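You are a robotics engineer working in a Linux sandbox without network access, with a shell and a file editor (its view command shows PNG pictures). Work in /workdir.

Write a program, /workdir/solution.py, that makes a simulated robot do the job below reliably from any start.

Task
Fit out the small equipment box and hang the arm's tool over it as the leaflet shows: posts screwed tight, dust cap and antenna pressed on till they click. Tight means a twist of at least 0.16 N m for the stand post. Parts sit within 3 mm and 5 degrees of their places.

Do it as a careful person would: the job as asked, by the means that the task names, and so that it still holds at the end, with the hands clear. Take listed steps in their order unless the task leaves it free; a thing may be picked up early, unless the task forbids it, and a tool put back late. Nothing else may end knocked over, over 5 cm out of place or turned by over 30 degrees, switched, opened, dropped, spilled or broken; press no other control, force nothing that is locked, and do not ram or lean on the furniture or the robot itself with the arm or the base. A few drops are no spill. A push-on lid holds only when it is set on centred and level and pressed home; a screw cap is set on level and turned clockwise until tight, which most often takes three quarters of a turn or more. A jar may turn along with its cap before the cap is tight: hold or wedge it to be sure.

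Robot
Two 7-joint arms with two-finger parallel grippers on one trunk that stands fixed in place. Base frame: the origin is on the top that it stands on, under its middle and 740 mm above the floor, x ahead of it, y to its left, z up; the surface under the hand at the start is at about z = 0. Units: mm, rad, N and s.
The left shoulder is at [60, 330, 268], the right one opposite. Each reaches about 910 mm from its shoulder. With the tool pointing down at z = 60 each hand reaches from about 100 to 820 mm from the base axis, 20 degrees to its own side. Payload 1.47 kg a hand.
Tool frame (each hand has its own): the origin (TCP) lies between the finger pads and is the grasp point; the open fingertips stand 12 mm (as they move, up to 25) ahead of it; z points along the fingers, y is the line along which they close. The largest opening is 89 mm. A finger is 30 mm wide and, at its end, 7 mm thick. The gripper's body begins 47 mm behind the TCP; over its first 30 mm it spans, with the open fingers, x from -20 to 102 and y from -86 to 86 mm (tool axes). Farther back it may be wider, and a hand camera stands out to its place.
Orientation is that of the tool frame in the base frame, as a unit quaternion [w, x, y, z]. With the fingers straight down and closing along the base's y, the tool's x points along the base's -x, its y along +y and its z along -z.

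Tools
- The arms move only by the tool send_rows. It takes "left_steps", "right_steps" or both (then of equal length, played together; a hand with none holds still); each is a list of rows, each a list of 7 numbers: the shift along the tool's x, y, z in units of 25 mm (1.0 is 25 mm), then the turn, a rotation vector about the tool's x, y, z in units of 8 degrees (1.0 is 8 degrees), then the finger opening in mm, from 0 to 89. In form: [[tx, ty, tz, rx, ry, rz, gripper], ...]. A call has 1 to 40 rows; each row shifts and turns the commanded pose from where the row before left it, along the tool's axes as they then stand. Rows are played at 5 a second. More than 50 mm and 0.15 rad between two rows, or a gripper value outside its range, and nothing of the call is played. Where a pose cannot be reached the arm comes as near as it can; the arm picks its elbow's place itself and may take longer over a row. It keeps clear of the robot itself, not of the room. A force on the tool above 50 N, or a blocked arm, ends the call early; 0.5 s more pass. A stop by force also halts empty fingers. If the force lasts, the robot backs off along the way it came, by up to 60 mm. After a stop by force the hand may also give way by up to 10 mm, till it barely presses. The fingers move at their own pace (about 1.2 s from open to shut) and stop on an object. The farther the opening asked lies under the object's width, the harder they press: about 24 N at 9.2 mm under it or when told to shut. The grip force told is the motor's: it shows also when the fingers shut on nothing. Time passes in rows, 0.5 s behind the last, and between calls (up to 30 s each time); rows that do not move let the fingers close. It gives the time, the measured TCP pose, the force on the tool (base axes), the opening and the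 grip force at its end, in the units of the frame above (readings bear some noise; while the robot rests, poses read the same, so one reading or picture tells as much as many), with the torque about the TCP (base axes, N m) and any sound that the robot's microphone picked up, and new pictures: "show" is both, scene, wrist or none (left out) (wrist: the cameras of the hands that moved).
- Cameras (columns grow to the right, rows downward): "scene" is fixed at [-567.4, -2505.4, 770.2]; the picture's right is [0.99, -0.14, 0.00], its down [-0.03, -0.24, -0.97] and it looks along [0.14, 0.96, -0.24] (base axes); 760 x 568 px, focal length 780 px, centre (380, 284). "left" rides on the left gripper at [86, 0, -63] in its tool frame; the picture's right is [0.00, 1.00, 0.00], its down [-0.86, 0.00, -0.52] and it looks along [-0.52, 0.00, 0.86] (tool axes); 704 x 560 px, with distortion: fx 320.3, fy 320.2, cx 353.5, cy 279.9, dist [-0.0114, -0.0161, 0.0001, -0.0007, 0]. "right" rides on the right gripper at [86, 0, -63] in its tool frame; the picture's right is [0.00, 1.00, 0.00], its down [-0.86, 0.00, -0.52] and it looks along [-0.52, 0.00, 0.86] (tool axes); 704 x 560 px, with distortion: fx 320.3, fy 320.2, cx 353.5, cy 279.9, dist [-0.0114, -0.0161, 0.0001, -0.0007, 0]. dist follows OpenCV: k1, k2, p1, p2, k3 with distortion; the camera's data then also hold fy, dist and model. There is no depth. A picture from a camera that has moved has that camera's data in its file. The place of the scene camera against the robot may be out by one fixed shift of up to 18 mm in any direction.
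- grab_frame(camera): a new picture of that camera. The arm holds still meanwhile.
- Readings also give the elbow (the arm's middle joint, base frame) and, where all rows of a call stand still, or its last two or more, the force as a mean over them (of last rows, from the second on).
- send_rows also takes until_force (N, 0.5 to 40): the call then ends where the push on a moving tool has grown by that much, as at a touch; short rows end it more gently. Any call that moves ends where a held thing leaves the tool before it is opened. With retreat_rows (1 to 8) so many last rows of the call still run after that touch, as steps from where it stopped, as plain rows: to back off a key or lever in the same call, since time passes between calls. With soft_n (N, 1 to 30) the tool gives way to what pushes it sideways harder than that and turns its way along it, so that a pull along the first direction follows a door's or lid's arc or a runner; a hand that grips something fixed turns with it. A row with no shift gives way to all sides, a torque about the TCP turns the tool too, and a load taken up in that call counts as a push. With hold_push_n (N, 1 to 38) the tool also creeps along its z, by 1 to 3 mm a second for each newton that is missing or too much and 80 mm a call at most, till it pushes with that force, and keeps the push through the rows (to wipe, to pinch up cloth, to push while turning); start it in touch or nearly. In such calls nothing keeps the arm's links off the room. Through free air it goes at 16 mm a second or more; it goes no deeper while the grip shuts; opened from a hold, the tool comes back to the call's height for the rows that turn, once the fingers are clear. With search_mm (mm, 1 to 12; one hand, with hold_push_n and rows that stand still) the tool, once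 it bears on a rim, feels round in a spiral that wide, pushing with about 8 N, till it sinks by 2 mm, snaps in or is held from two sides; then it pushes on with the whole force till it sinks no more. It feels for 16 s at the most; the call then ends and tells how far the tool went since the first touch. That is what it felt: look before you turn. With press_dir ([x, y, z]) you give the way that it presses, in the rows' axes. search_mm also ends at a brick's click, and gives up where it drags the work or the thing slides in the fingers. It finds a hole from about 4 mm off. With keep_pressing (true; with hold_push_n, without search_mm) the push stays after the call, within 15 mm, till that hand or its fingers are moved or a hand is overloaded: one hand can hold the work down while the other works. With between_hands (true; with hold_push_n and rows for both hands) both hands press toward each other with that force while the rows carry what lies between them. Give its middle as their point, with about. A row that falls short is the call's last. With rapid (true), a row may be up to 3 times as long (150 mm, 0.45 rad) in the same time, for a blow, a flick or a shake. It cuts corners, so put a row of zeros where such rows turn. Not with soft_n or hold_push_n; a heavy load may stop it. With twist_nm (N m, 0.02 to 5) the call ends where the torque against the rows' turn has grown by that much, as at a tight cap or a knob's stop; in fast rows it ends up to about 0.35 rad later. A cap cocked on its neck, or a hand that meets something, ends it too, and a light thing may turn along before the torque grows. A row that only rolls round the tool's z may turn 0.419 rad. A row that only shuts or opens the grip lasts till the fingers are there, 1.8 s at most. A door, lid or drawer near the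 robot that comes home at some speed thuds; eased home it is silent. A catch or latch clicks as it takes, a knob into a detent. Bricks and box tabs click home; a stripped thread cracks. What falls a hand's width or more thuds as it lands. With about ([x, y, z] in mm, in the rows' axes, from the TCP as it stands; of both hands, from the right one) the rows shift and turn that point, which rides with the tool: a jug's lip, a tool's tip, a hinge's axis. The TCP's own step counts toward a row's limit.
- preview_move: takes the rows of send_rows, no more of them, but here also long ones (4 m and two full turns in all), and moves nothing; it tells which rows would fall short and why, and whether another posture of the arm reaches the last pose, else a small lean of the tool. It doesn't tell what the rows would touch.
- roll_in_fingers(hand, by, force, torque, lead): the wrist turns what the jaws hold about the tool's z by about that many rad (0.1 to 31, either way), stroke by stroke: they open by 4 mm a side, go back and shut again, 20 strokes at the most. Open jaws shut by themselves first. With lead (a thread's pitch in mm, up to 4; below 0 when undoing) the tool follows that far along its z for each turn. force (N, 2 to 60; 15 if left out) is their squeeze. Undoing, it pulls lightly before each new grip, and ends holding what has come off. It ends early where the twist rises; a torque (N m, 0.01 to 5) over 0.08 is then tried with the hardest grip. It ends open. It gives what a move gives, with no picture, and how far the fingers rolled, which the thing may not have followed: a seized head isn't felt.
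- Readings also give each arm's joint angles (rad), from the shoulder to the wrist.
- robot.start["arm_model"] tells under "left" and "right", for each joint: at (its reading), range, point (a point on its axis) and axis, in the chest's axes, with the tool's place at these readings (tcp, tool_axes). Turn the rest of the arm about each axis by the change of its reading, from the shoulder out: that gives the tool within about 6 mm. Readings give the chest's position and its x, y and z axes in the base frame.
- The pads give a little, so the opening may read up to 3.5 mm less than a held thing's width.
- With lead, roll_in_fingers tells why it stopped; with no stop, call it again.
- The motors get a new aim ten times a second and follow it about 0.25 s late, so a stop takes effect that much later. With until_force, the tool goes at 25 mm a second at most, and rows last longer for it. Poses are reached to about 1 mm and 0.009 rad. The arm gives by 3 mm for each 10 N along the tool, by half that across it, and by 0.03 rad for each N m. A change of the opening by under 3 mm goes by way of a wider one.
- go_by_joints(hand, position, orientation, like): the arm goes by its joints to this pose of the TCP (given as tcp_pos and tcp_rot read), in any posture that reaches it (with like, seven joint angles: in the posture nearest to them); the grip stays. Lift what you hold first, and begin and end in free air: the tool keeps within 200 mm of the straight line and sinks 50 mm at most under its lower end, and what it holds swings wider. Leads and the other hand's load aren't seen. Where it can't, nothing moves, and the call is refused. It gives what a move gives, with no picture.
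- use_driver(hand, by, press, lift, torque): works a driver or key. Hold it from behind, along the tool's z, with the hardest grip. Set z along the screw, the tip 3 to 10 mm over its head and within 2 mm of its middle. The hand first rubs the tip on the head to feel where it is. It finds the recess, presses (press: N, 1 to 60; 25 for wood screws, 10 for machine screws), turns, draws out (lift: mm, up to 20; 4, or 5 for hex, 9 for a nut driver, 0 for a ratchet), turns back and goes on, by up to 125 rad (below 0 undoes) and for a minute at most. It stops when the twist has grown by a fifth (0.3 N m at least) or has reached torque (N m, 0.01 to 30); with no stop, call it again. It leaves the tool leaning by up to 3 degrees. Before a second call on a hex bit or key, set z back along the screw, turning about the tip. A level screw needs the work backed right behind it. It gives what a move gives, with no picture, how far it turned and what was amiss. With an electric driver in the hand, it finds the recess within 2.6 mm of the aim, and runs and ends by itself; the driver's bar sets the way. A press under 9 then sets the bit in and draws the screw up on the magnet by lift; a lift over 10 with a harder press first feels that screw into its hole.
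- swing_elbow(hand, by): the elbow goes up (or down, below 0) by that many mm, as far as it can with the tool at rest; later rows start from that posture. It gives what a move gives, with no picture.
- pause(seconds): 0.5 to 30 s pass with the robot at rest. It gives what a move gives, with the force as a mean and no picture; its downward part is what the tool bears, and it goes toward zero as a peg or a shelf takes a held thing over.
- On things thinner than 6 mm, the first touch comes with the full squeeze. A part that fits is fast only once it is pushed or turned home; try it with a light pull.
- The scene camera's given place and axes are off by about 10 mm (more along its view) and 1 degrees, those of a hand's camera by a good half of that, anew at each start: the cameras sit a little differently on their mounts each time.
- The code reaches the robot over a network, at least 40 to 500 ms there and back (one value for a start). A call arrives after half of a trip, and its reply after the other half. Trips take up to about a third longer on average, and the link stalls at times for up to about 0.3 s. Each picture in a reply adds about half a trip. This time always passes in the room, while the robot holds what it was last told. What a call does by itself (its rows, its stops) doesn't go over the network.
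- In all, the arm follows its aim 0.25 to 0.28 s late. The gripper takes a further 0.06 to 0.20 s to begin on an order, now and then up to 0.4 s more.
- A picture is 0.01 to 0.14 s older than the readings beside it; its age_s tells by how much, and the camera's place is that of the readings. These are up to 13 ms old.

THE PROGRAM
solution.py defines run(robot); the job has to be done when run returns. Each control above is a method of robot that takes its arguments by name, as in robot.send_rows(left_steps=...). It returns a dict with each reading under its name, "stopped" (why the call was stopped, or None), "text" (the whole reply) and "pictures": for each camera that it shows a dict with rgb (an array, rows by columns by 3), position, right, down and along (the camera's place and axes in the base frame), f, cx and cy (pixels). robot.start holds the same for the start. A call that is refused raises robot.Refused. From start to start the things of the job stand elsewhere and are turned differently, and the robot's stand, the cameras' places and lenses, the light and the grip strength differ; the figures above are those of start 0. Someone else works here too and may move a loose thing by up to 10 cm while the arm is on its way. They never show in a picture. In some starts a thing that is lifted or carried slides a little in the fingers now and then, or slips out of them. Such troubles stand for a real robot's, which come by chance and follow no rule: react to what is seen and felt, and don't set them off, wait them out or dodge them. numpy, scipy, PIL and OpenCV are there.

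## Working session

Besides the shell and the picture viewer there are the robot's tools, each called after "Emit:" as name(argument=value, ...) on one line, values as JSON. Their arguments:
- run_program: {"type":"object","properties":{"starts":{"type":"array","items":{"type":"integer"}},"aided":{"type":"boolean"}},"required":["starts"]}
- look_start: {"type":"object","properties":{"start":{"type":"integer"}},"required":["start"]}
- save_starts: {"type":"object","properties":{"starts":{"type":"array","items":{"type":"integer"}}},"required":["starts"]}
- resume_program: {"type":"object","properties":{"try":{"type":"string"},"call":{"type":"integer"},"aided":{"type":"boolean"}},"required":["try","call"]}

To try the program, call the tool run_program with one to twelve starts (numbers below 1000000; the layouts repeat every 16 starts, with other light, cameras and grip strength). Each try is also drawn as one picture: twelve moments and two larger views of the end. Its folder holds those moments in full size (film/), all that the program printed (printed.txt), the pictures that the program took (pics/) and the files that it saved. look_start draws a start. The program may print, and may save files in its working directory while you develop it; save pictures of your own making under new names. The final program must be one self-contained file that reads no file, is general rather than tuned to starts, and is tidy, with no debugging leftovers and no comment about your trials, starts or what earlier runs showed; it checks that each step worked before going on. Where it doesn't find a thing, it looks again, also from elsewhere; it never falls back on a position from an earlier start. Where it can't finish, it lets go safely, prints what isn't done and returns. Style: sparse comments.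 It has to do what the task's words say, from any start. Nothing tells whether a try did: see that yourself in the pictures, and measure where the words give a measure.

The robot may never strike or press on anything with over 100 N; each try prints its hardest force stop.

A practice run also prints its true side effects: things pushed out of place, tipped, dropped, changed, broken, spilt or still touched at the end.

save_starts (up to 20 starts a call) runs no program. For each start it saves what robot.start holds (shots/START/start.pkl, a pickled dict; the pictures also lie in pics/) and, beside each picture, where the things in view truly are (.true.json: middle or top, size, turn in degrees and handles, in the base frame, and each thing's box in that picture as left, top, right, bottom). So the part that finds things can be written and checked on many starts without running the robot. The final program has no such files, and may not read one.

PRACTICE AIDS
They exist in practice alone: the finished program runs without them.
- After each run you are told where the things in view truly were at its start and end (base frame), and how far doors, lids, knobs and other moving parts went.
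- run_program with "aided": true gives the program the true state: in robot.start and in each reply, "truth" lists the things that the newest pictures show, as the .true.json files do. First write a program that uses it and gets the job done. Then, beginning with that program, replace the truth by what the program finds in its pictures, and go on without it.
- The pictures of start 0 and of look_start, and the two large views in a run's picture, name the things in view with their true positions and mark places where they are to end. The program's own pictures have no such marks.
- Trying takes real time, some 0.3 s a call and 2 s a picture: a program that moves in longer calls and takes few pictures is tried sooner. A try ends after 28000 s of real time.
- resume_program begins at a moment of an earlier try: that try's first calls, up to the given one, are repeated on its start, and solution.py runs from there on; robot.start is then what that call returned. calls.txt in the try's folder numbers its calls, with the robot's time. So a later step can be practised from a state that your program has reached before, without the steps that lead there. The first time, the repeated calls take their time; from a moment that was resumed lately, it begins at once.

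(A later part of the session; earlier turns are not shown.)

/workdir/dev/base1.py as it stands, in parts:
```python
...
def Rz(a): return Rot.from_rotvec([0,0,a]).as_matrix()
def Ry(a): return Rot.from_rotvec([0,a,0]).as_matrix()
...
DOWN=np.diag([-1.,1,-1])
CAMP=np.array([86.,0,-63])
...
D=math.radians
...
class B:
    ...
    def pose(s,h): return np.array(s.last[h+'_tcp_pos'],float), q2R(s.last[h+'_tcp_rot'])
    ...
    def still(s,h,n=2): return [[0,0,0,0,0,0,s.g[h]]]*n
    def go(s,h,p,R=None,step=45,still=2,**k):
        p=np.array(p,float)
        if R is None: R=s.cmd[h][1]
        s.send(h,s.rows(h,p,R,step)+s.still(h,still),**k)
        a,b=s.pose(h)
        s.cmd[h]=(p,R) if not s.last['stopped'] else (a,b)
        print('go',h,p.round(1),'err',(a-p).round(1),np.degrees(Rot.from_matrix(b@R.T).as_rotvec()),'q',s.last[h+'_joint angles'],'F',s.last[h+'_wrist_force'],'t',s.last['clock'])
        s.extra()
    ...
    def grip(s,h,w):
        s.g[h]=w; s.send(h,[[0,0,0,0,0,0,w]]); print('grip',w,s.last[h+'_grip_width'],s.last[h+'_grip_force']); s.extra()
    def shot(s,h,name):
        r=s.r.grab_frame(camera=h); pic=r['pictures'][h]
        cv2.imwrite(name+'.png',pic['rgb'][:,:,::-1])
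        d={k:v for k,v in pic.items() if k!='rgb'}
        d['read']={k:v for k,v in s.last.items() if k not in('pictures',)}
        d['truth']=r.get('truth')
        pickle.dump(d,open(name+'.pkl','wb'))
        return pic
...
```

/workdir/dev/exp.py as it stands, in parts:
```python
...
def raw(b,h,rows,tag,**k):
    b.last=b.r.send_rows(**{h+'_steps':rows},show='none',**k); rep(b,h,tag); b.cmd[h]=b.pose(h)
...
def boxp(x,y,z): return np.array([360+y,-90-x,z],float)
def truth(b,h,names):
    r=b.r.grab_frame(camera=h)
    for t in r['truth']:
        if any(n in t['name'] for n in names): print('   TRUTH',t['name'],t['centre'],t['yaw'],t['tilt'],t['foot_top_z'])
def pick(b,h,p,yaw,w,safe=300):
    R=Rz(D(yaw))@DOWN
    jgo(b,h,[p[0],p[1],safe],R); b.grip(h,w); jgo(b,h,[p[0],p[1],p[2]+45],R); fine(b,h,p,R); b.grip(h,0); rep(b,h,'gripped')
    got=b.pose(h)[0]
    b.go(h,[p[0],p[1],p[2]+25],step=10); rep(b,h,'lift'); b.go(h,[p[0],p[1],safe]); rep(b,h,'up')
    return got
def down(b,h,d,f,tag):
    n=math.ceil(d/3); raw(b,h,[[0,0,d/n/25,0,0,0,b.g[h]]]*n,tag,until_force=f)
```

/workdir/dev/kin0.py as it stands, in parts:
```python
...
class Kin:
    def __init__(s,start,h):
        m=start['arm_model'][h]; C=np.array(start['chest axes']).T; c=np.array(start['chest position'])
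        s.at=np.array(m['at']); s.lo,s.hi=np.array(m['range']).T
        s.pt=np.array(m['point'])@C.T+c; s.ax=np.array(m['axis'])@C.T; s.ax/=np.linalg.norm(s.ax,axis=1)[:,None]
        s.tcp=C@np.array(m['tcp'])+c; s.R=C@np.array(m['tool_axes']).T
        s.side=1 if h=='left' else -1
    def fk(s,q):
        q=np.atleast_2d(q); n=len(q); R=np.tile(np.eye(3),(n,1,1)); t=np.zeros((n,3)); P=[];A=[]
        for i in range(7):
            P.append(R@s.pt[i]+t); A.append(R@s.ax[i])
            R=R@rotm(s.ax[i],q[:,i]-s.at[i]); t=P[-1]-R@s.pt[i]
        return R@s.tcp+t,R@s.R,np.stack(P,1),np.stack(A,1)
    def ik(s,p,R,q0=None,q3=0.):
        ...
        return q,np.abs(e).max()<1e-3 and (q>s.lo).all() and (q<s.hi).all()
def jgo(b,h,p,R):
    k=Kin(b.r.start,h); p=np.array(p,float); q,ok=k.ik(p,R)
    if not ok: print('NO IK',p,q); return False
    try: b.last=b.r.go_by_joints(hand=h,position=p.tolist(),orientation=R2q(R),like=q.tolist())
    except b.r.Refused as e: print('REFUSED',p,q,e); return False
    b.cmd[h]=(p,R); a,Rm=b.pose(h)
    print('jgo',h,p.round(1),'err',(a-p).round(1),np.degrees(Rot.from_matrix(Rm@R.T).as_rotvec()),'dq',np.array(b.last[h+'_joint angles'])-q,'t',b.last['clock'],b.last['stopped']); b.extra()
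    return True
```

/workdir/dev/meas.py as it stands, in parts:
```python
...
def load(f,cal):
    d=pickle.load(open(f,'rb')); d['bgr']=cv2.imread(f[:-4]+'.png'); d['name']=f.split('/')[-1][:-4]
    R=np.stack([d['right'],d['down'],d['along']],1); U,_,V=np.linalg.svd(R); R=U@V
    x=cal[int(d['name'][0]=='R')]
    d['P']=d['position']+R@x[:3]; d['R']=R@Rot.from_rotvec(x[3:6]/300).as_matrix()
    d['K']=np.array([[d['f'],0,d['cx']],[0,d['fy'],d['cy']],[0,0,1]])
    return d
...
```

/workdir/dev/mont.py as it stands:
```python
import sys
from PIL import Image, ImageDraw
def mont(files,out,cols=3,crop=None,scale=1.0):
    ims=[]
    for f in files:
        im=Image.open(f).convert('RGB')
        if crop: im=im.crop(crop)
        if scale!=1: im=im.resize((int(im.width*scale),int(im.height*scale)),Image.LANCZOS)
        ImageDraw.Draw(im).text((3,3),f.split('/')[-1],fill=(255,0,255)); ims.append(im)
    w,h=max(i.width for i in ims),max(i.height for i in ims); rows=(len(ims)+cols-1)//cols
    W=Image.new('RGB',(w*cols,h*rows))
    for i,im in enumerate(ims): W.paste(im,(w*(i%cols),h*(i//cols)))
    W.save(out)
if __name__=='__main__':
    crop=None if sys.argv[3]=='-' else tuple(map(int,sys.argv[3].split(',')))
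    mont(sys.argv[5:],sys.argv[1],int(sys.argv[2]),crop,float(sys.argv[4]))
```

Emit:
run_program(starts=[0], aided=true)

```text
start 0: the program ran to its end; ended at 217 s after 48 calls; force stops 0; side effects: none; picture: runs/007_start0/film.png
truly, at the start (base frame, mm): small round nest middle [206.0, 51.0, 27.0], turned -157.0 degrees; small oblong nest middle [196.0, -168.0, 27.0], turned -98.0 degrees; red lock pin middle [260.0, -417.0, 8.0], turned 78.0 degrees; red lock pin middle [193.0, -300.0, 8.0], turned 92.0 degrees; tool bridge middle [364.0, 141.0, 6.0], turned -9.0 degrees; gripper tool middle [121.0, 198.0, 65.0], turned 66.0 degrees; yellow dust cap middle [552.0, 174.0, 10.0], turned 166.0 degrees; stub antenna middle [403.0, -354.0, 77.0], turned -98.0 degrees; stand post middle [458.0, -322.0, 88.0], turned -98.0 degrees; stand post middle [447.0, -401.0, 88.0], turned -98.0 degrees; small equipment box middle [360.0, -90.0, 50.0], turned -90.0 degrees; peg block middle [403.0, -354.0, 19.0], turned -98.0 degrees; tool stand leaflet middle [621.0, -88.0, 133.0], turned -87.0 degrees; transit cradle middle [340.0, 270.0, 53.0], turned -90.0 degrees
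truly, at the end (base frame, mm): small round nest middle [206.0, 51.0, 27.0], turned -157.0 degrees; small oblong nest middle [196.0, -168.0, 27.0], turned -98.0 degrees; red lock pin middle [260.0, -417.0, 8.0], turned 78.0 degrees; red lock pin middle [193.0, -300.0, 8.0], turned 92.0 degrees; tool bridge middle [364.0, 141.0, 6.0], turned -9.0 degrees; gripper tool middle [121.0, 198.0, 65.0], turned 66.0 degrees; yellow dust cap middle [552.0, 174.0, 10.0], turned 166.0 degrees; stub antenna middle [402.0, -355.0, 77.0], turned -98.0 degrees; stand post middle [396.0, -5.0, 132.0], turned -60.0 degrees; stand post middle [396.0, -175.0, 132.0], turned -59.0 degrees; small equipment box middle [360.0, -90.0, 50.0], turned -90.0 degrees; tool stand leaflet middle [621.0, -88.0, 133.0], turned -87.0 degrees; peg block middle [402.0, -354.0, 19.0], turned -98.0 degrees; transit cradle middle [340.0, 270.0, 53.0], turned -90.0 degrees
6 -401.4  150. ] err [ 0.7 -0.6 -0.1] [ 0.08 -0.08  0.16] q [-0.115, -0.145, -0.066, 2.44, -0.014, 0.845, -1.745] F [-0.1, -0.7, -1.6] t 120.8
lift pos [447.3, -402.0, 149.9] yaw -89.8 F [-0.1, -0.7, -1.6] M [-0.02, -0.01, 0.0] w 26.4 24.1 t 120.8 stopped None
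go right [ 446.6 -401.4  260. ] err [-2.4  1.1  2.7] [-0.08 -0.08  0.16] q [-0.169, -0.288, -0.01, 2.236, -0.003, 1.192, -1.749] F [0.2, 0.7, -1.6] t 122.6
up pos [444.2, -400.3, 262.7] yaw -89.8 F [0.2, 0.7, -1.6] M [0.02, 0.03, 0.03] w 26.4 24.3 t 122.6 stopped None
jgo right [ 398. -175.  260.] err [-0.7  0.6  0.4] [ 0.09  0.21 -0.03] dq [ 0.  0.  0. -0.  0.  0. -0.] t 124.6 None
jgo right [ 398. -175.  190.] err [ 0.  -0.2  0.5] [ 0.09  0.21 -0.03] dq [-0.    0.   -0.   -0.    0.    0.01 -0.  ] t 125.8 None
touch pos [398.6, -175.0, 182.3] yaw -45.0 F [-0.6, -0.2, -0.9] M [-0.04, 0.06, 0.02] w 26.4 23.4 t 128.0 stopped stopped in row 5 (right hand): the force on the tool changed by as much as was asked; the commanded pose now lies on the row's line, as far along as the tool got
      | stopped in row 5 (right hand): the force on the tool changed by as much as was asked; the commanded pose now lies on the row's line, as far along as the tool got
   TRUTH stand post [396.0, -5.0, 132.0] -59.0 0 [70.0, 193.0]
   TRUTH stand post [398.0, -175.0, 144.0] -53.0 1 [83.0, 206.0]
search pos [396.8, -176.9, 173.0] yaw -45.4 F [0.6, 0.7, -0.5] M [-0.12, 0.07, -0.03] w 25.6 24.0 t 138.6 stopped stopped in row 3 (right hand): it sank and bears again, or is held from two sides; the commanded pose is now the measured one
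      | the right tool went since the first touch: [-2.3, -2.1, -9.1]
      | stopped in row 3 (right hand): it sank and bears again, or is held from two sides; the commanded pose is now the measured one
   TRUTH stand post [396.0, -5.0, 132.0] -60.0 0 [70.0, 193.0]
   TRUTH stand post [396.0, -175.0, 136.0] -62.0 0 [75.0, 198.0]
rif pos [394.8, -175.1, 168.8] yaw 162.4 F [0.5, 0.6, -0.9] M [0.02, -0.03, 0.06] w 39.6 0.1 t 213.3 stopped the twist at the wrist rose to the torque asked for
      | fingers rolled: 19.199
      | strokes: 8
      | stopped: the twist at the wrist rose to the torque asked for
   TRUTH stand post [396.0, -5.0, 132.0] -60.0 0 [70.0, 193.0]
   TRUTH stand post [396.0, -175.0, 132.0] -59.0 0 [70.0, 193.0]
grip 55 54.7 0.0
go right [ 398. -175.  300.] err [-0.4  0.  -1.3] [-0.02 -0.11  0.  ] q [-0.084, -0.426, 0.438, 2.213, 0.161, 1.299, 0.586] F [0.2, -0.6, 0.7] t 217.1
```

```bash
cd /workdir; head -52 runs/007_start0/printed.txt | cut -c1-190 | grep -v '^jgo' | grep -v '^go'; cd runs/007_start0;  python3 ../../dev/mont.py ../../pics/a.png 3 152,60,552,560 1 Rpost.png Rabove2.png Rdone2.png
```

```text
grip 55 54.9 0.1
grip 0 26.4 24.0
gripped pos [455.6, -323.2, 125.8] yaw -90.0 F [2.6, -0.5, 0.8] M [0.0, -0.18, -0.01] w 26.4 24.0 t 10.3 stopped None
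lift pos [456.3, -323.5, 149.8] yaw -90.0 F [0.0, -0.1, -1.8] M [0.04, 0.03, 0.0] w 26.0 23.2 t 12.0 stopped None
up pos [454.7, -323.2, 259.5] yaw -90.0 F [-0.1, 0.5, -1.8] M [0.0, 0.02, 0.03] w 26.0 24.2 t 13.7 stopped None
touch pos [396.6, -4.8, 183.0] yaw -45.2 F [-0.1, 0.3, -1.7] M [-0.01, 0.04, 0.01] w 26.0 24.2 t 20.6 stopped stopped in row 6 (right hand): the force on the tool changed by as much as was a
      | stopped in row 6 (right hand): the force on the tool changed by as much as was asked; the commanded pose now lies on the row's line, as far along as the tool got
   TRUTH stand post [396.0, -4.0, 145.0] -55.0 0 [83.0, 207.0]
   TRUTH stand post [446.0, -401.0, 88.0] -98.0 0 [26.0, 149.0]
search pos [396.6, -5.6, 173.7] yaw -45.0 F [-0.3, 0.5, -0.2] M [-0.1, 0.03, -0.03] w 25.5 23.9 t 27.0 stopped stopped in row 3 (right hand): it sank and bears again, or is held from two sid
      | the right tool went since the first touch: [-0.5, -1.6, -9.0]
      | stopped in row 3 (right hand): it sank and bears again, or is held from two sides; the commanded pose is now the measured one
   TRUTH stand post [396.0, -5.0, 136.0] -60.0 0 [75.0, 198.0]
   TRUTH stand post [446.0, -401.0, 88.0] -98.0 0 [26.0, 149.0]
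roll pos [395.8, -5.8, 173.4] yaw -90.0 F [-4.0, -2.0, 5.2] M [0.01, 0.05, 0.03] w 25.5 24.2 t 28.6 stopped None
roll pos [395.1, -5.6, 173.4] yaw -135.0 F [-4.7, -1.3, 3.0] M [-0.04, 0.04, 0.03] w 25.5 23.8 t 30.0 stopped None
roll pos [394.7, -4.8, 173.0] yaw 180.0 F [-4.5, -0.6, 3.3] M [0.02, 0.09, -0.02] w 25.5 23.7 t 31.4 stopped None
roll pos [395.0, -4.0, 172.8] yaw 134.9 F [-5.4, 1.4, 5.3] M [-0.06, 0.07, 0.01] w 25.5 23.5 t 32.8 stopped None
roll pos [395.6, -4.1, 172.5] yaw 90.2 F [-1.7, 2.2, 2.9] M [-0.01, 0.03, 0.02] w 25.5 23.8 t 34.1 stopped None
roll pos [396.4, -4.3, 172.4] yaw 48.5 F [-1.3, 2.7, 2.8] M [0.0, 0.02, 0.01] w 25.5 24.2 t 35.4 stopped None
      | right hand out of reach, approached as far as the arm can: row 3 (row 3: joint 7 at its end (1 is at the shoulder); short by 0.0 mm and 0.07 rad)
   TRUTH stand post [396.0, -5.0, 135.0] 34.0 0 [74.0, 197.0]
   TRUTH stand post [446.0, -401.0, 88.0] -98.0 0 [26.0, 149.0]
rif pos [396.0, -4.7, 168.6] yaw 160.8 F [-0.9, -0.3, 0.6] M [0.0, -0.01, -0.02] w 39.5 0.0 t 106.0 stopped the twist at the wrist rose to the torque asked for
      | fingers rolled: 14.539
      | strokes: 7
      | stopped: the twist at the wrist rose to the torque asked for
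   TRUTH stand post [396.0, -5.0, 132.0] -59.0 0 [70.0, 193.0]
   TRUTH stand post [446.0, -401.0, 88.0] -98.0 0 [26.0, 149.0]
grip 55 54.7 0.0
grip 55 54.7 0.0
grip 0 26.4 23.7
gripped pos [446.9, -401.2, 125.6] yaw -89.8 F [0.1, 0.8, 0.4] M [-0.03, 0.03, 0.0] w 26.4 23.7 t 119.2 stopped None
lift pos [447.3, -402.0, 149.9] yaw -89.8 F [-0.1, -0.7, -1.6] M [-0.02, -0.01, 0.0] w 26.4 24.1 t 120.8 stopped None
up pos [444.2, -400.3, 262.7] yaw -89.8 F [0.2, 0.7, -1.6] M [0.02, 0.03, 0.03] w 26.4 24.3 t 122.6 stopped None
touch pos [398.6, -175.0, 182.3] yaw -45.0 F [-0.6, -0.2, -0.9] M [-0.04, 0.06, 0.02] w 26.4 23.4 t 128.0 stopped stopped in row 5 (right hand): the force on the tool changed by as much as w
```

View /workdir/pics/a.png

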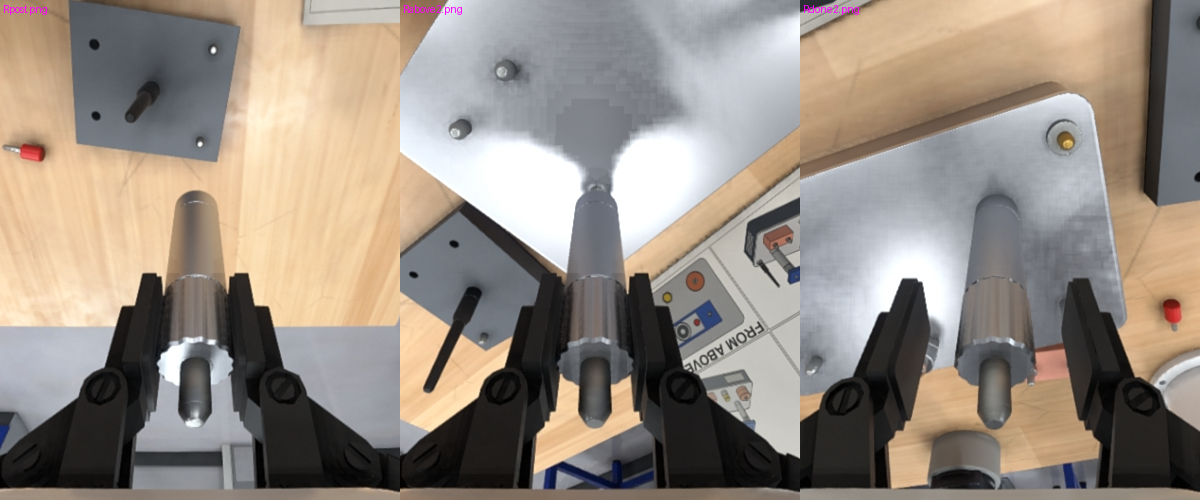

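```bash
cd /workdir; cat dev/base1.py dev/kin0.py dev/exp.py > solution.py; cat >> solution.py <<'EOF'
import builtins
def run(robot):
    st=pickle.load(open('/workdir/shots/0/start.pkl','rb')) if 'arm_model' not in robot.start else robot.start
    print('arm_model' in robot.start)
    robot.start['arm_model']=st['arm_model']
    b=B(robot); b.g['right']=55
    def put(h,t,yaw,z0,d,name,push,wopen,search=True):
        R=Rz(D(yaw))@DOWN
        jgo(b,h,t+(0,0,330),R); jgo(b,h,t+(0,0,z0+40),R); jgo(b,h,t+(0,0,z0),R); b.shot(h,h[0].upper()+name+'_above')
        down(b,h,d,5,'touch'); truth(b,h,[name])
        if search: raw(b,h,b.still(h,3),'search',hold_push_n=push,search_mm=4)
        else: down(b,h,20,push,'press')
        truth(b,h,[name])
        b.grip(h,wopen); b.go(h,b.pose(h)[0]+(0,0,40),step=10); b.shot(h,h[0].upper()+name+'_done'); truth(b,h,[name]); b.go(h,t+(0,0,330))
    def park(h): jgo(b,h,[330,400 if h=='left' else -400,380],Rz(D(90 if h=='left' else -90))@DOWN)
    pick(b,'right',[195.7,-168,26],-7.5,89,300); put('right',boxp(88,-50,0),0,115,25,'oblong',10,89); park('right')
    pick(b,'left',[205.6,50.8,30],30,75,300); put('left',boxp(-98,-50,0),10,120,25,'round',10,70)
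    pick(b,'left',[552,173.6,28],100,50,300); put('left',boxp(-10,-60,0),90,135,30,'cap',25,40,False); park('left')
    pick(b,'right',[402.4,-354.6,105],-100,35,300); put('right',boxp(132.5,70,0),-54,173,25,'antenna',25,25,False); park('right')
    pick(b,'left',[363.8,141,24],171,72,300); put('left',boxp(0,36,0),90,224,30,'bridge',10,72); park('left')
    pick(b,'right',[121,198,128],-24,70,330); b.shot('right','Rtoolheld'); put('right',boxp(0,36,0),-180,275,70,'gripper',10,60); park('right')
EOF
sed -i 's/^def jgo(b,h,p,R):/def jgo(b,h,p,R,quiet=True):/; s/^    print(.jgo.,h/    if not quiet or b.last["stopped"]: print("jgo",h/; s/^        print(.go.,h/        if s.last["stopped"]: print("go",h/' solution.py; tail -3 runs/007_start0/calls.txt
```

```text
46 215.0 s send_rows
47 215.2 s grab_frame
48 217.1 s send_rows
```

Emit:
resume_program(try="007_start0", call=48, aided=true)

```text
start 0: the program ran to its end; ended at 483 s after 126 calls; force stops 0; side effects: ts bridge is still touched; picture: runs/008_start0/film.png
truly, at the start (base frame, mm): small round nest middle [206.0, 51.0, 27.0], turned -157.0 degrees; small oblong nest middle [196.0, -168.0, 27.0], turned -98.0 degrees; red lock pin middle [260.0, -417.0, 8.0], turned 78.0 degrees; red lock pin middle [193.0, -300.0, 8.0], turned 92.0 degrees; tool bridge middle [364.0, 141.0, 6.0], turned -9.0 degrees; gripper tool middle [121.0, 198.0, 65.0], turned 66.0 degrees; yellow dust cap middle [552.0, 174.0, 10.0], turned 166.0 degrees; stub antenna middle [403.0, -354.0, 77.0], turned -98.0 degrees; stand post middle [458.0, -322.0, 88.0], turned -98.0 degrees; stand post middle [447.0, -401.0, 88.0], turned -98.0 degrees; small equipment box middle [360.0, -90.0, 50.0], turned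 -90.0 degrees; peg block middle [403.0, -354.0, 19.0], turned -98.0 degrees; tool stand leaflet middle [621.0, -88.0, 133.0], turned -87.0 degrees; transit cradle middle [340.0, 270.0, 53.0], turned -90.0 degrees
truly, at the end (base frame, mm): small round nest middle [310.0, 8.0, 97.0], turned -180.0 degrees; small oblong nest middle [310.0, -179.0, 97.0], turned -89.0 degrees; red lock pin middle [260.0, -417.0, 8.0], turned 78.0 degrees; red lock pin middle [193.0, -300.0, 8.0], turned 92.0 degrees; tool bridge middle [330.0, -400.0, 388.0], turned 0.0 degrees; gripper tool middle [121.0, 198.0, 65.0], turned 66.0 degrees; yellow dust cap middle [302.0, -82.0, 100.0], turned 158.0 degrees; stub antenna middle [430.0, -224.0, 128.0], turned -51.0 degrees; stand post middle [396.0, -5.0, 132.0], turned -55.0 degrees; stand post middle [396.0, -175.0, 132.0], turned -56.0 degrees; transit cradle middle [340.0, 270.0, 53.0], turned -90.0 degrees; peg block middle [402.0, -355.0, 19.0], turned -98.0 degrees
 changed by as much as was asked; the commanded pose now lies on the row's line, as far along as the tool got
      | stopped in row 10 (left hand): the force on the tool changed by as much as was asked; the commanded pose now lies on the row's line, as far along as the tool got
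   TRUTH tool bridge [396.0, -90.0, 181.0] -90.0 0 [175.0, 187.0]
search pos [396.6, -88.9, 197.4] yaw 90.0 F [-8.5, -5.4, 6.5] M [-0.13, 0.06, -0.39] w 55.7 23.9 t 413.0 stopped None
      | the left tool went since the first touch: [0.5, 0.6, -1.5]
   TRUTH tool bridge [397.0, -90.0, 181.0] -90.0 0 [175.0, 187.0]
grip 72 71.3 0.1
   TRUTH tool bridge [396.0, -90.0, 181.0] -90.0 0 [175.0, 187.0]
REFUSED [121. 198. 330.] [ 1.46  0.19  0.    1.52  0.    1.43 -1.27] it found no way there; nothing moved
grip 70 70.1 0.1
REFUSED [121. 198. 173.] [ 1.46  0.26  0.    1.88  0.    1.   -1.27] it found no way there; nothing moved
      | right hand out of reach, approached as far as the arm can: row 32 (row 32: the arm would meet the other arm; short by 4.0 mm and 0.0 rad)
grip 0 0.1 19.2
gripped pos [139.1, 143.5, 151.6] yaw -30.0 F [-1.1, -0.5, 0.4] M [0.0, 0.01, 0.0] w 0.1 19.2 t 434.4 stopped None
      | right hand out of reach, approached as far as the arm can: row 1 (row 1: the arm would meet the other arm; short by 9.0 mm and 0.0 rad)
lift pos [139.1, 143.5, 151.6] yaw -30.0 F [0.3, 0.0, -0.2] M [-0.01, 0.02, 0.01] w 0.1 19.8 t 435.3 stopped None
      | right hand out of reach, approached as far as the arm can: row 1 (row 1: the arm would meet the other arm; short by 9.0 mm and 0.0 rad)
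      | right hand out of reach, approached as far as the arm can: row 1 (row 1: the arm would meet the other arm; short by 44.0 mm and 0.0 rad)
up pos [139.1, 143.5, 151.6] yaw -30.0 F [0.3, 0.3, -0.4] M [0.01, 0.01, -0.02] w 0.1 20.2 t 436.2 stopped None
      | right hand out of reach, approached as far as the arm can: row 1 (row 1: the arm would meet the other arm; short by 44.0 mm and 0.0 rad)
touch pos [396.3, -90.6, 205.1] yaw 179.9 F [-0.7, -0.1, -1.0] M [-0.02, -0.02, 0.05] w 0.1 18.8 t 447.9 stopped None
   TRUTH gripper tool [121.0, 198.0, 65.0] 66.0 0 [0.0, 130.0]
search pos [395.5, -91.1, 156.0] yaw -180.0 F [1.0, 0.2, 9.0] M [-0.25, 0.06, 0.03] w 0.1 19.3 t 468.4 stopped None
      | the right tool went since the first touch: [-1.7, -1.4, -0.1]
   TRUTH gripper tool [121.0, 198.0, 65.0] 66.0 0 [0.0, 130.0]
grip 60 13.2 0.1
   TRUTH gripper tool [121.0, 198.0, 65.0] 66.0 0 [0.0, 130.0]
```

```bash
cd /workdir; head -66 runs/008_start0/printed.txt | grep -v -e '| stopped' -e '^up' -e '^grip ' | sed 's/stopped stopped in//; s/(right hand)//; s/(left hand)//' | cut -c1-185 ; cd runs/008_start0;  python3 ../../dev/mont.py ../../pics/a.png 4 152,100,552,480 1 Roblong_above.png Lround_above.png Lcap_above.png Lcap_done.png Rantenna_above.png Rantenna_done.png Lbridge_above.png Lbridge_done.png
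```

```text
True
gripped pos [195.2, -169.1, 25.8] yaw -7.5 F [0.3, 0.4, -0.3] M [0.03, -0.03, -0.03] w 76.6 23.6 t 228.4 stopped None
lift pos [196.2, -169.9, 51.4] yaw -7.5 F [0.8, 0.0, -1.6] M [0.02, -0.03, 0.01] w 76.6 23.8 t 230.1 stopped None
touch pos [309.4, -178.0, 96.0] yaw 0.1 F [-3.7, 1.0, 0.4] M [0.02, 0.06, -0.11] w 76.6 23.9 t 239.2  row 8 : the force on the tool changed by as much as was asked; the commanded pose n
   TRUTH small oblong nest [310.0, -178.0, 97.0] -90.0 0 [70.0, 124.0]
search pos [309.3, -178.5, 95.3] yaw 0.8 F [-4.1, 9.5, 5.2] M [-0.06, 0.23, 0.06] w 76.6 23.9 t 256.7 stopped None
      | the right tool went since the first touch: [0.0, -0.5, -0.7]
   TRUTH small oblong nest [310.0, -179.0, 97.0] -89.0 0 [70.0, 124.0]
   TRUTH small oblong nest [310.0, -179.0, 97.0] -89.0 0 [70.0, 124.0]
gripped pos [204.5, 50.2, 31.7] yaw 30.0 F [-0.1, -0.6, 0.8] M [-0.01, 0.01, 0.0] w 49.8 23.4 t 275.1 stopped None
lift pos [204.9, 50.0, 56.0] yaw 29.9 F [-0.2, 0.8, -0.3] M [0.01, -0.02, -0.03] w 49.8 23.6 t 276.8 stopped None
touch pos [309.1, 7.8, 111.4] yaw 10.1 F [0.3, 0.9, 0.3] M [0.0, 0.02, 0.01] w 49.8 24.1 t 285.4  row 6 : the force on the tool changed by as much as was asked; the commanded pose now l
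   TRUTH small round nest [310.0, 8.0, 107.0] -177.0 0 [79.0, 134.0]
search pos [308.7, 7.9, 100.1] yaw 11.4 F [0.3, -3.7, 3.8] M [-0.08, -0.11, 0.06] w 49.2 22.4 t 303.7 stopped None
      | the left tool went since the first touch: [-0.5, 0.6, -1.6]
   TRUTH small round nest [310.0, 8.0, 97.0] -180.0 0 [70.0, 124.0]
   TRUTH small round nest [310.0, 8.0, 97.0] -180.0 0 [70.0, 124.0]
gripped pos [552.7, 172.4, 30.1] yaw 99.9 F [-0.1, 0.0, 0.2] M [-0.08, -0.06, -0.05] w 25.0 23.9 t 318.8 stopped None
lift pos [552.4, 174.3, 51.0] yaw 100.0 F [-0.2, -0.2, -0.7] M [0.04, 0.0, -0.02] w 25.0 23.9 t 320.5 stopped None
touch pos [301.5, -82.3, 119.3] yaw 90.2 F [2.0, -2.5, 0.3] M [-0.06, -0.06, 0.0] w 25.0 23.9 t 331.3  row 8 : the force on the tool changed by as much as was asked; the commanded pose 
   TRUTH yellow dust cap [301.0, -82.0, 100.0] 156.0 1 [89.0, 110.0]
press pos [301.6, -84.3, 113.6] yaw 89.8 F [-0.5, 0.6, 3.9] M [0.0, 0.01, -0.01] w 25.0 24.1 t 333.9  row 7 : the force on the tool changed by as much as was asked; the commanded pose n
   TRUTH yellow dust cap [302.0, -82.0, 99.0] 158.0 0 [89.0, 110.0]
      | heard: snap
   TRUTH yellow dust cap [302.0, -82.0, 100.0] 158.0 0 [89.0, 110.0]
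gripped pos [402.0, -354.4, 103.5] yaw -99.7 F [0.3, 0.1, -0.6] M [-0.01, -0.02, 0.01] w 10.3 24.0 t 350.1 stopped None
lift pos [402.7, -355.7, 128.8] yaw -99.7 F [0.6, 0.1, -0.6] M [-0.03, 0.01, -0.01] w 10.3 23.7 t 351.8 stopped None
touch pos [429.4, -222.8, 153.6] yaw -54.3 F [-2.1, 0.0, -1.0] M [0.01, 0.01, 0.01] w 10.3 23.5 t 361.9  row 9 : the force on the tool changed by as much as was asked; the commanded pos
      | heard: snap
   TRUTH stub antenna [430.0, -223.0, 127.0] -52.0 0 [76.0, 178.0]
press pos [430.2, -222.4, 152.5] yaw -54.3 F [-0.6, -1.4, -0.1] M [-0.11, 0.04, 0.04] w 10.3 24.0 t 364.1  row 6 : the force on the tool changed by as much as was asked; the commanded p
      | heard: pop
   TRUTH stub antenna [430.0, -222.0, 129.0] -52.0 1 [78.0, 180.0]
   TRUTH stub antenna [430.0, -224.0, 128.0] -51.0 0 [77.0, 179.0]
gripped pos [363.5, 140.2, 23.7] yaw 170.9 F [0.3, -0.4, 0.8] M [-0.03, -0.1, 0.0] w 55.7 24.0 t 383.2 stopped None
lift pos [363.5, 140.7, 49.7] yaw 170.9 F [0.5, -0.2, -2.8] M [0.01, 0.0, 0.01] w 55.7 24.0 t 384.9 stopped None
touch pos [395.9, -89.3, 198.7] yaw 90.0 F [-0.2, 0.3, -2.1] M [-0.02, 0.04, -0.01] w 55.7 23.8 t 395.4  row 10 : the force on the tool changed by as much as was asked; the commanded po
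   TRUTH tool bridge [396.0, -90.0, 181.0] -90.0 0 [175.0, 187.0]
search pos [396.6, -88.9, 197.4] yaw 90.0 F [-8.5, -5.4, 6.5] M [-0.13, 0.06, -0.39] w 55.7 23.9 t 413.0 stopped None
      | the left tool went since the first touch: [0.5, 0.6, -1.5]
```

View /workdir/pics/a.png

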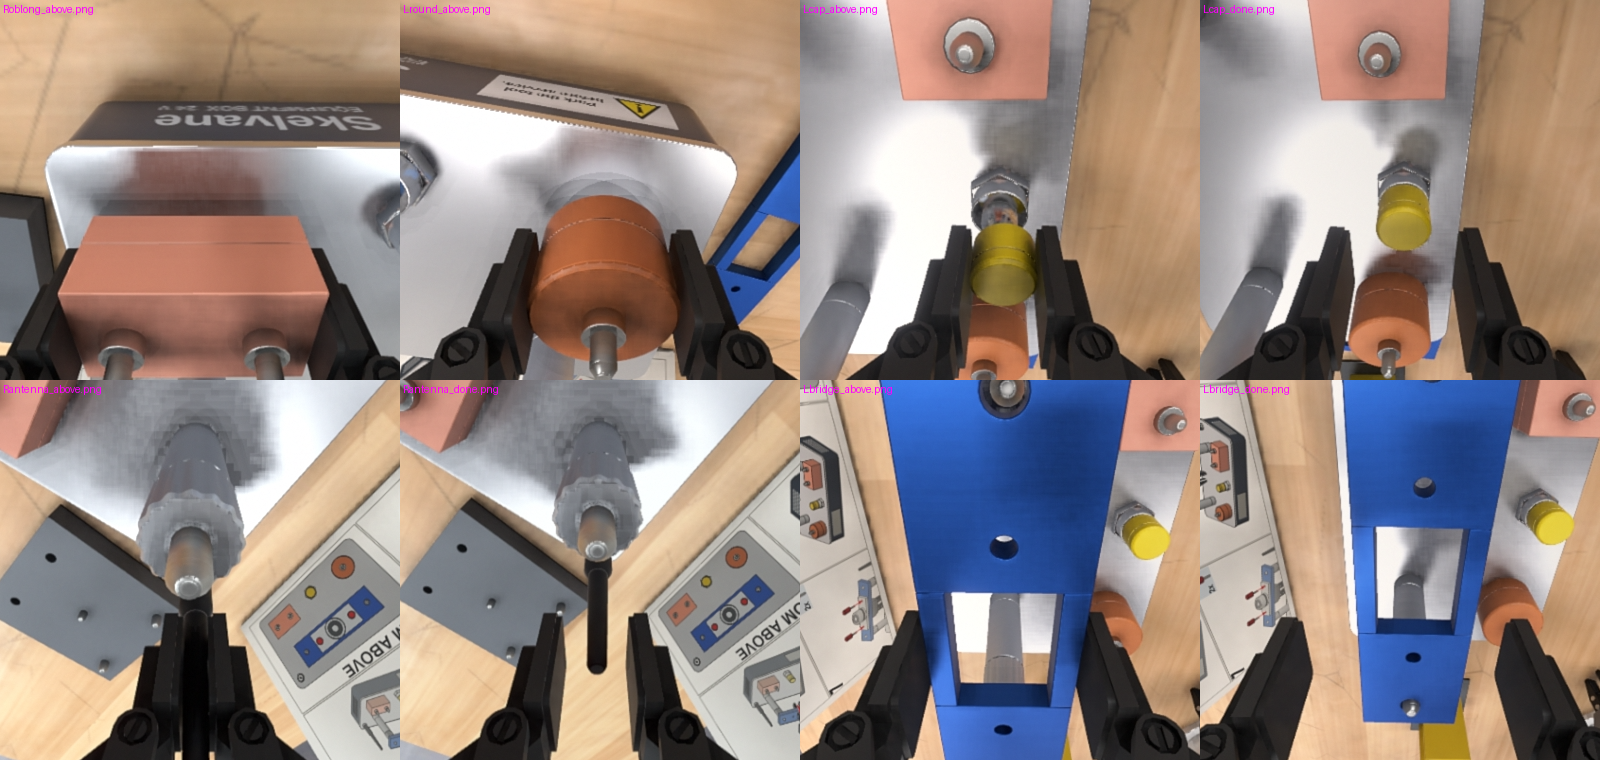

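```bash
cd /workdir; cat > dev/svy.py <<'EOF'
def view_pose(cam,yaw,tilt):
    R=Rz(D(yaw))@Ry(D(tilt))@DOWN
    return np.array(cam,float)-R@CAMP,R
SV=[((430,400,470),90,15),((420,110,480),180,15),((330,130,450),140,-10),((230,110,470),230,15),((260,500,470),200,10),((330,300,470),300,-5)]
EOF
cat > /tmp/t.py <<'EOF'
exec(open('/workdir/dev/base1.py').read()); exec(open('/workdir/dev/kin0.py').read()); exec(open('/workdir/dev/svy.py').read())
k=Kin(pickle.load(open('/workdir/shots/0/start.pkl','rb')),'left')
for s in SV:
    p,R=view_pose(*s); q,ok=k.ik(p,R); print(p,q,ok,k.fk(q)[2][0,3])
print(k.ik(np.array([390,520,400.]),Rz(D(120))@DOWN))
EOF
python3 /tmp/t.py
cat dev/base1.py dev/kin0.py dev/svy.py > solution.py; cat >> solution.py <<'EOF'
def run(robot):
    b=B(robot)
    for h,s in (('left',1),('right',-1)):
        p,R=b.pose(h); b.go(h,[p[0],p[1],410],still=0)
    for h,s in (('right',-1),('left',1)):
        jgo(b,h,[390,520*s,400],Rz(D(120*s))@DOWN)
    for h,s in (('left',1),('right',-1)):
        for i,(c,yaw,tilt) in enumerate(SV):
            if jgo(b,h,*view_pose((c[0],c[1]*s,c[2]),yaw*s,tilt)): b.shot(h,f'{h[0].upper()}{i:02d}')
        jgo(b,h,[390,520*s,400],Rz(D(120*s))@DOWN)
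EOF
sed -i 's/^def jgo(b,h,p,R):/def jgo(b,h,p,R,quiet=True):/; s/^    print(.jgo.,h/    if not quiet or b.last["stopped"]: print("jgo",h/; s/^        print(.go.,h/        if s.last["stopped"]: print("go",h/' solution.py
```

```text
[430.   466.76 386.89] [-0.5  -0.17  0.    1.77  0.23  1.67 -2.06] True [ 60.94 330.51 565.81]
[353.24 110.   396.89] [ 0.76 -0.52  0.    2.11 -0.18  1.37  0.78] True [-12.89 398.92 548.4 ]
[256.74 191.47 402.89] [ 0.63 -0.6   0.    2.05 -0.01  1.87 -0.07] True [-38.46 401.61 539.77]
[187.08  58.86 386.89] [ 1.32 -0.47  0.    2.02 -0.22  1.74  2.17] True [ 38.72 412.21 553.46]
[190.69 474.77 393.02] [-0.97 -1.04  0.    2.35  0.1   1.69 -0.6 ] True [-68.39 142.84 460.59]
[375.58 221.05 414.74] [ 0.29 -0.5   0.    1.99  0.06  1.59  2.39] True [-29.17 356.51 550.88]
(array([-0.52, -0.3 ,  0.  ,  1.85,  0.  ,  1.59, -1.57]), np.True_)
```

Emit:
run_program(starts=[6], aided=true)

```text
start 6: the program ran to its end; ended at 65 s after 30 calls; force stops 0; side effects: none; picture: runs/009_start6/film.png
truly, at the start (base frame, mm): small round nest middle [7.0, 226.0, 27.0], turned 57.0 degrees; small oblong nest middle [30.0, -150.0, 27.0], turned 104.0 degrees; red lock pin middle [274.0, -321.0, 8.0], turned 49.0 degrees; tool bridge middle [312.0, 223.0, 6.0], turned -2.0 degrees; gripper tool middle [331.0, 363.0, 39.0], turned -38.0 degrees; yellow dust cap middle [68.0, 153.0, 10.0], turned -160.0 degrees; stub antenna middle [312.0, -258.0, 77.0], turned -110.0 degrees; stand post middle [373.0, -237.0, 88.0], turned -110.0 degrees; stand post middle [346.0, -312.0, 88.0], turned -110.0 degrees; tool stand leaflet middle [530.0, 2.0, 133.0], turned -90.0 degrees; transit cradle middle [219.0, 372.0, 53.0], turned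 -125.0 degrees; small equipment box middle [260.0, 10.0, 50.0], turned -90.0 degrees; peg block middle [312.0, -258.0, 19.0], turned -110.0 degrees
truly, at the end (base frame, mm): small round nest middle [7.0, 226.0, 27.0], turned 57.0 degrees; small oblong nest middle [30.0, -150.0, 27.0], turned 104.0 degrees; red lock pin middle [94.0, -20.0, 8.0], turned 81.0 degrees; red lock pin middle [274.0, -321.0, 8.0], turned 49.0 degrees; tool bridge middle [312.0, 223.0, 6.0], turned -2.0 degrees; gripper tool middle [331.0, 363.0, 39.0], turned -38.0 degrees; yellow dust cap middle [68.0, 153.0, 10.0], turned -160.0 degrees; stub antenna middle [312.0, -258.0, 77.0], turned -110.0 degrees; stand post middle [373.0, -237.0, 88.0], turned -110.0 degrees; stand post middle [346.0, -312.0, 88.0], turned -110.0 degrees; transit cradle middle [219.0, 372.0, 53.0], turned -125.0 degrees
```

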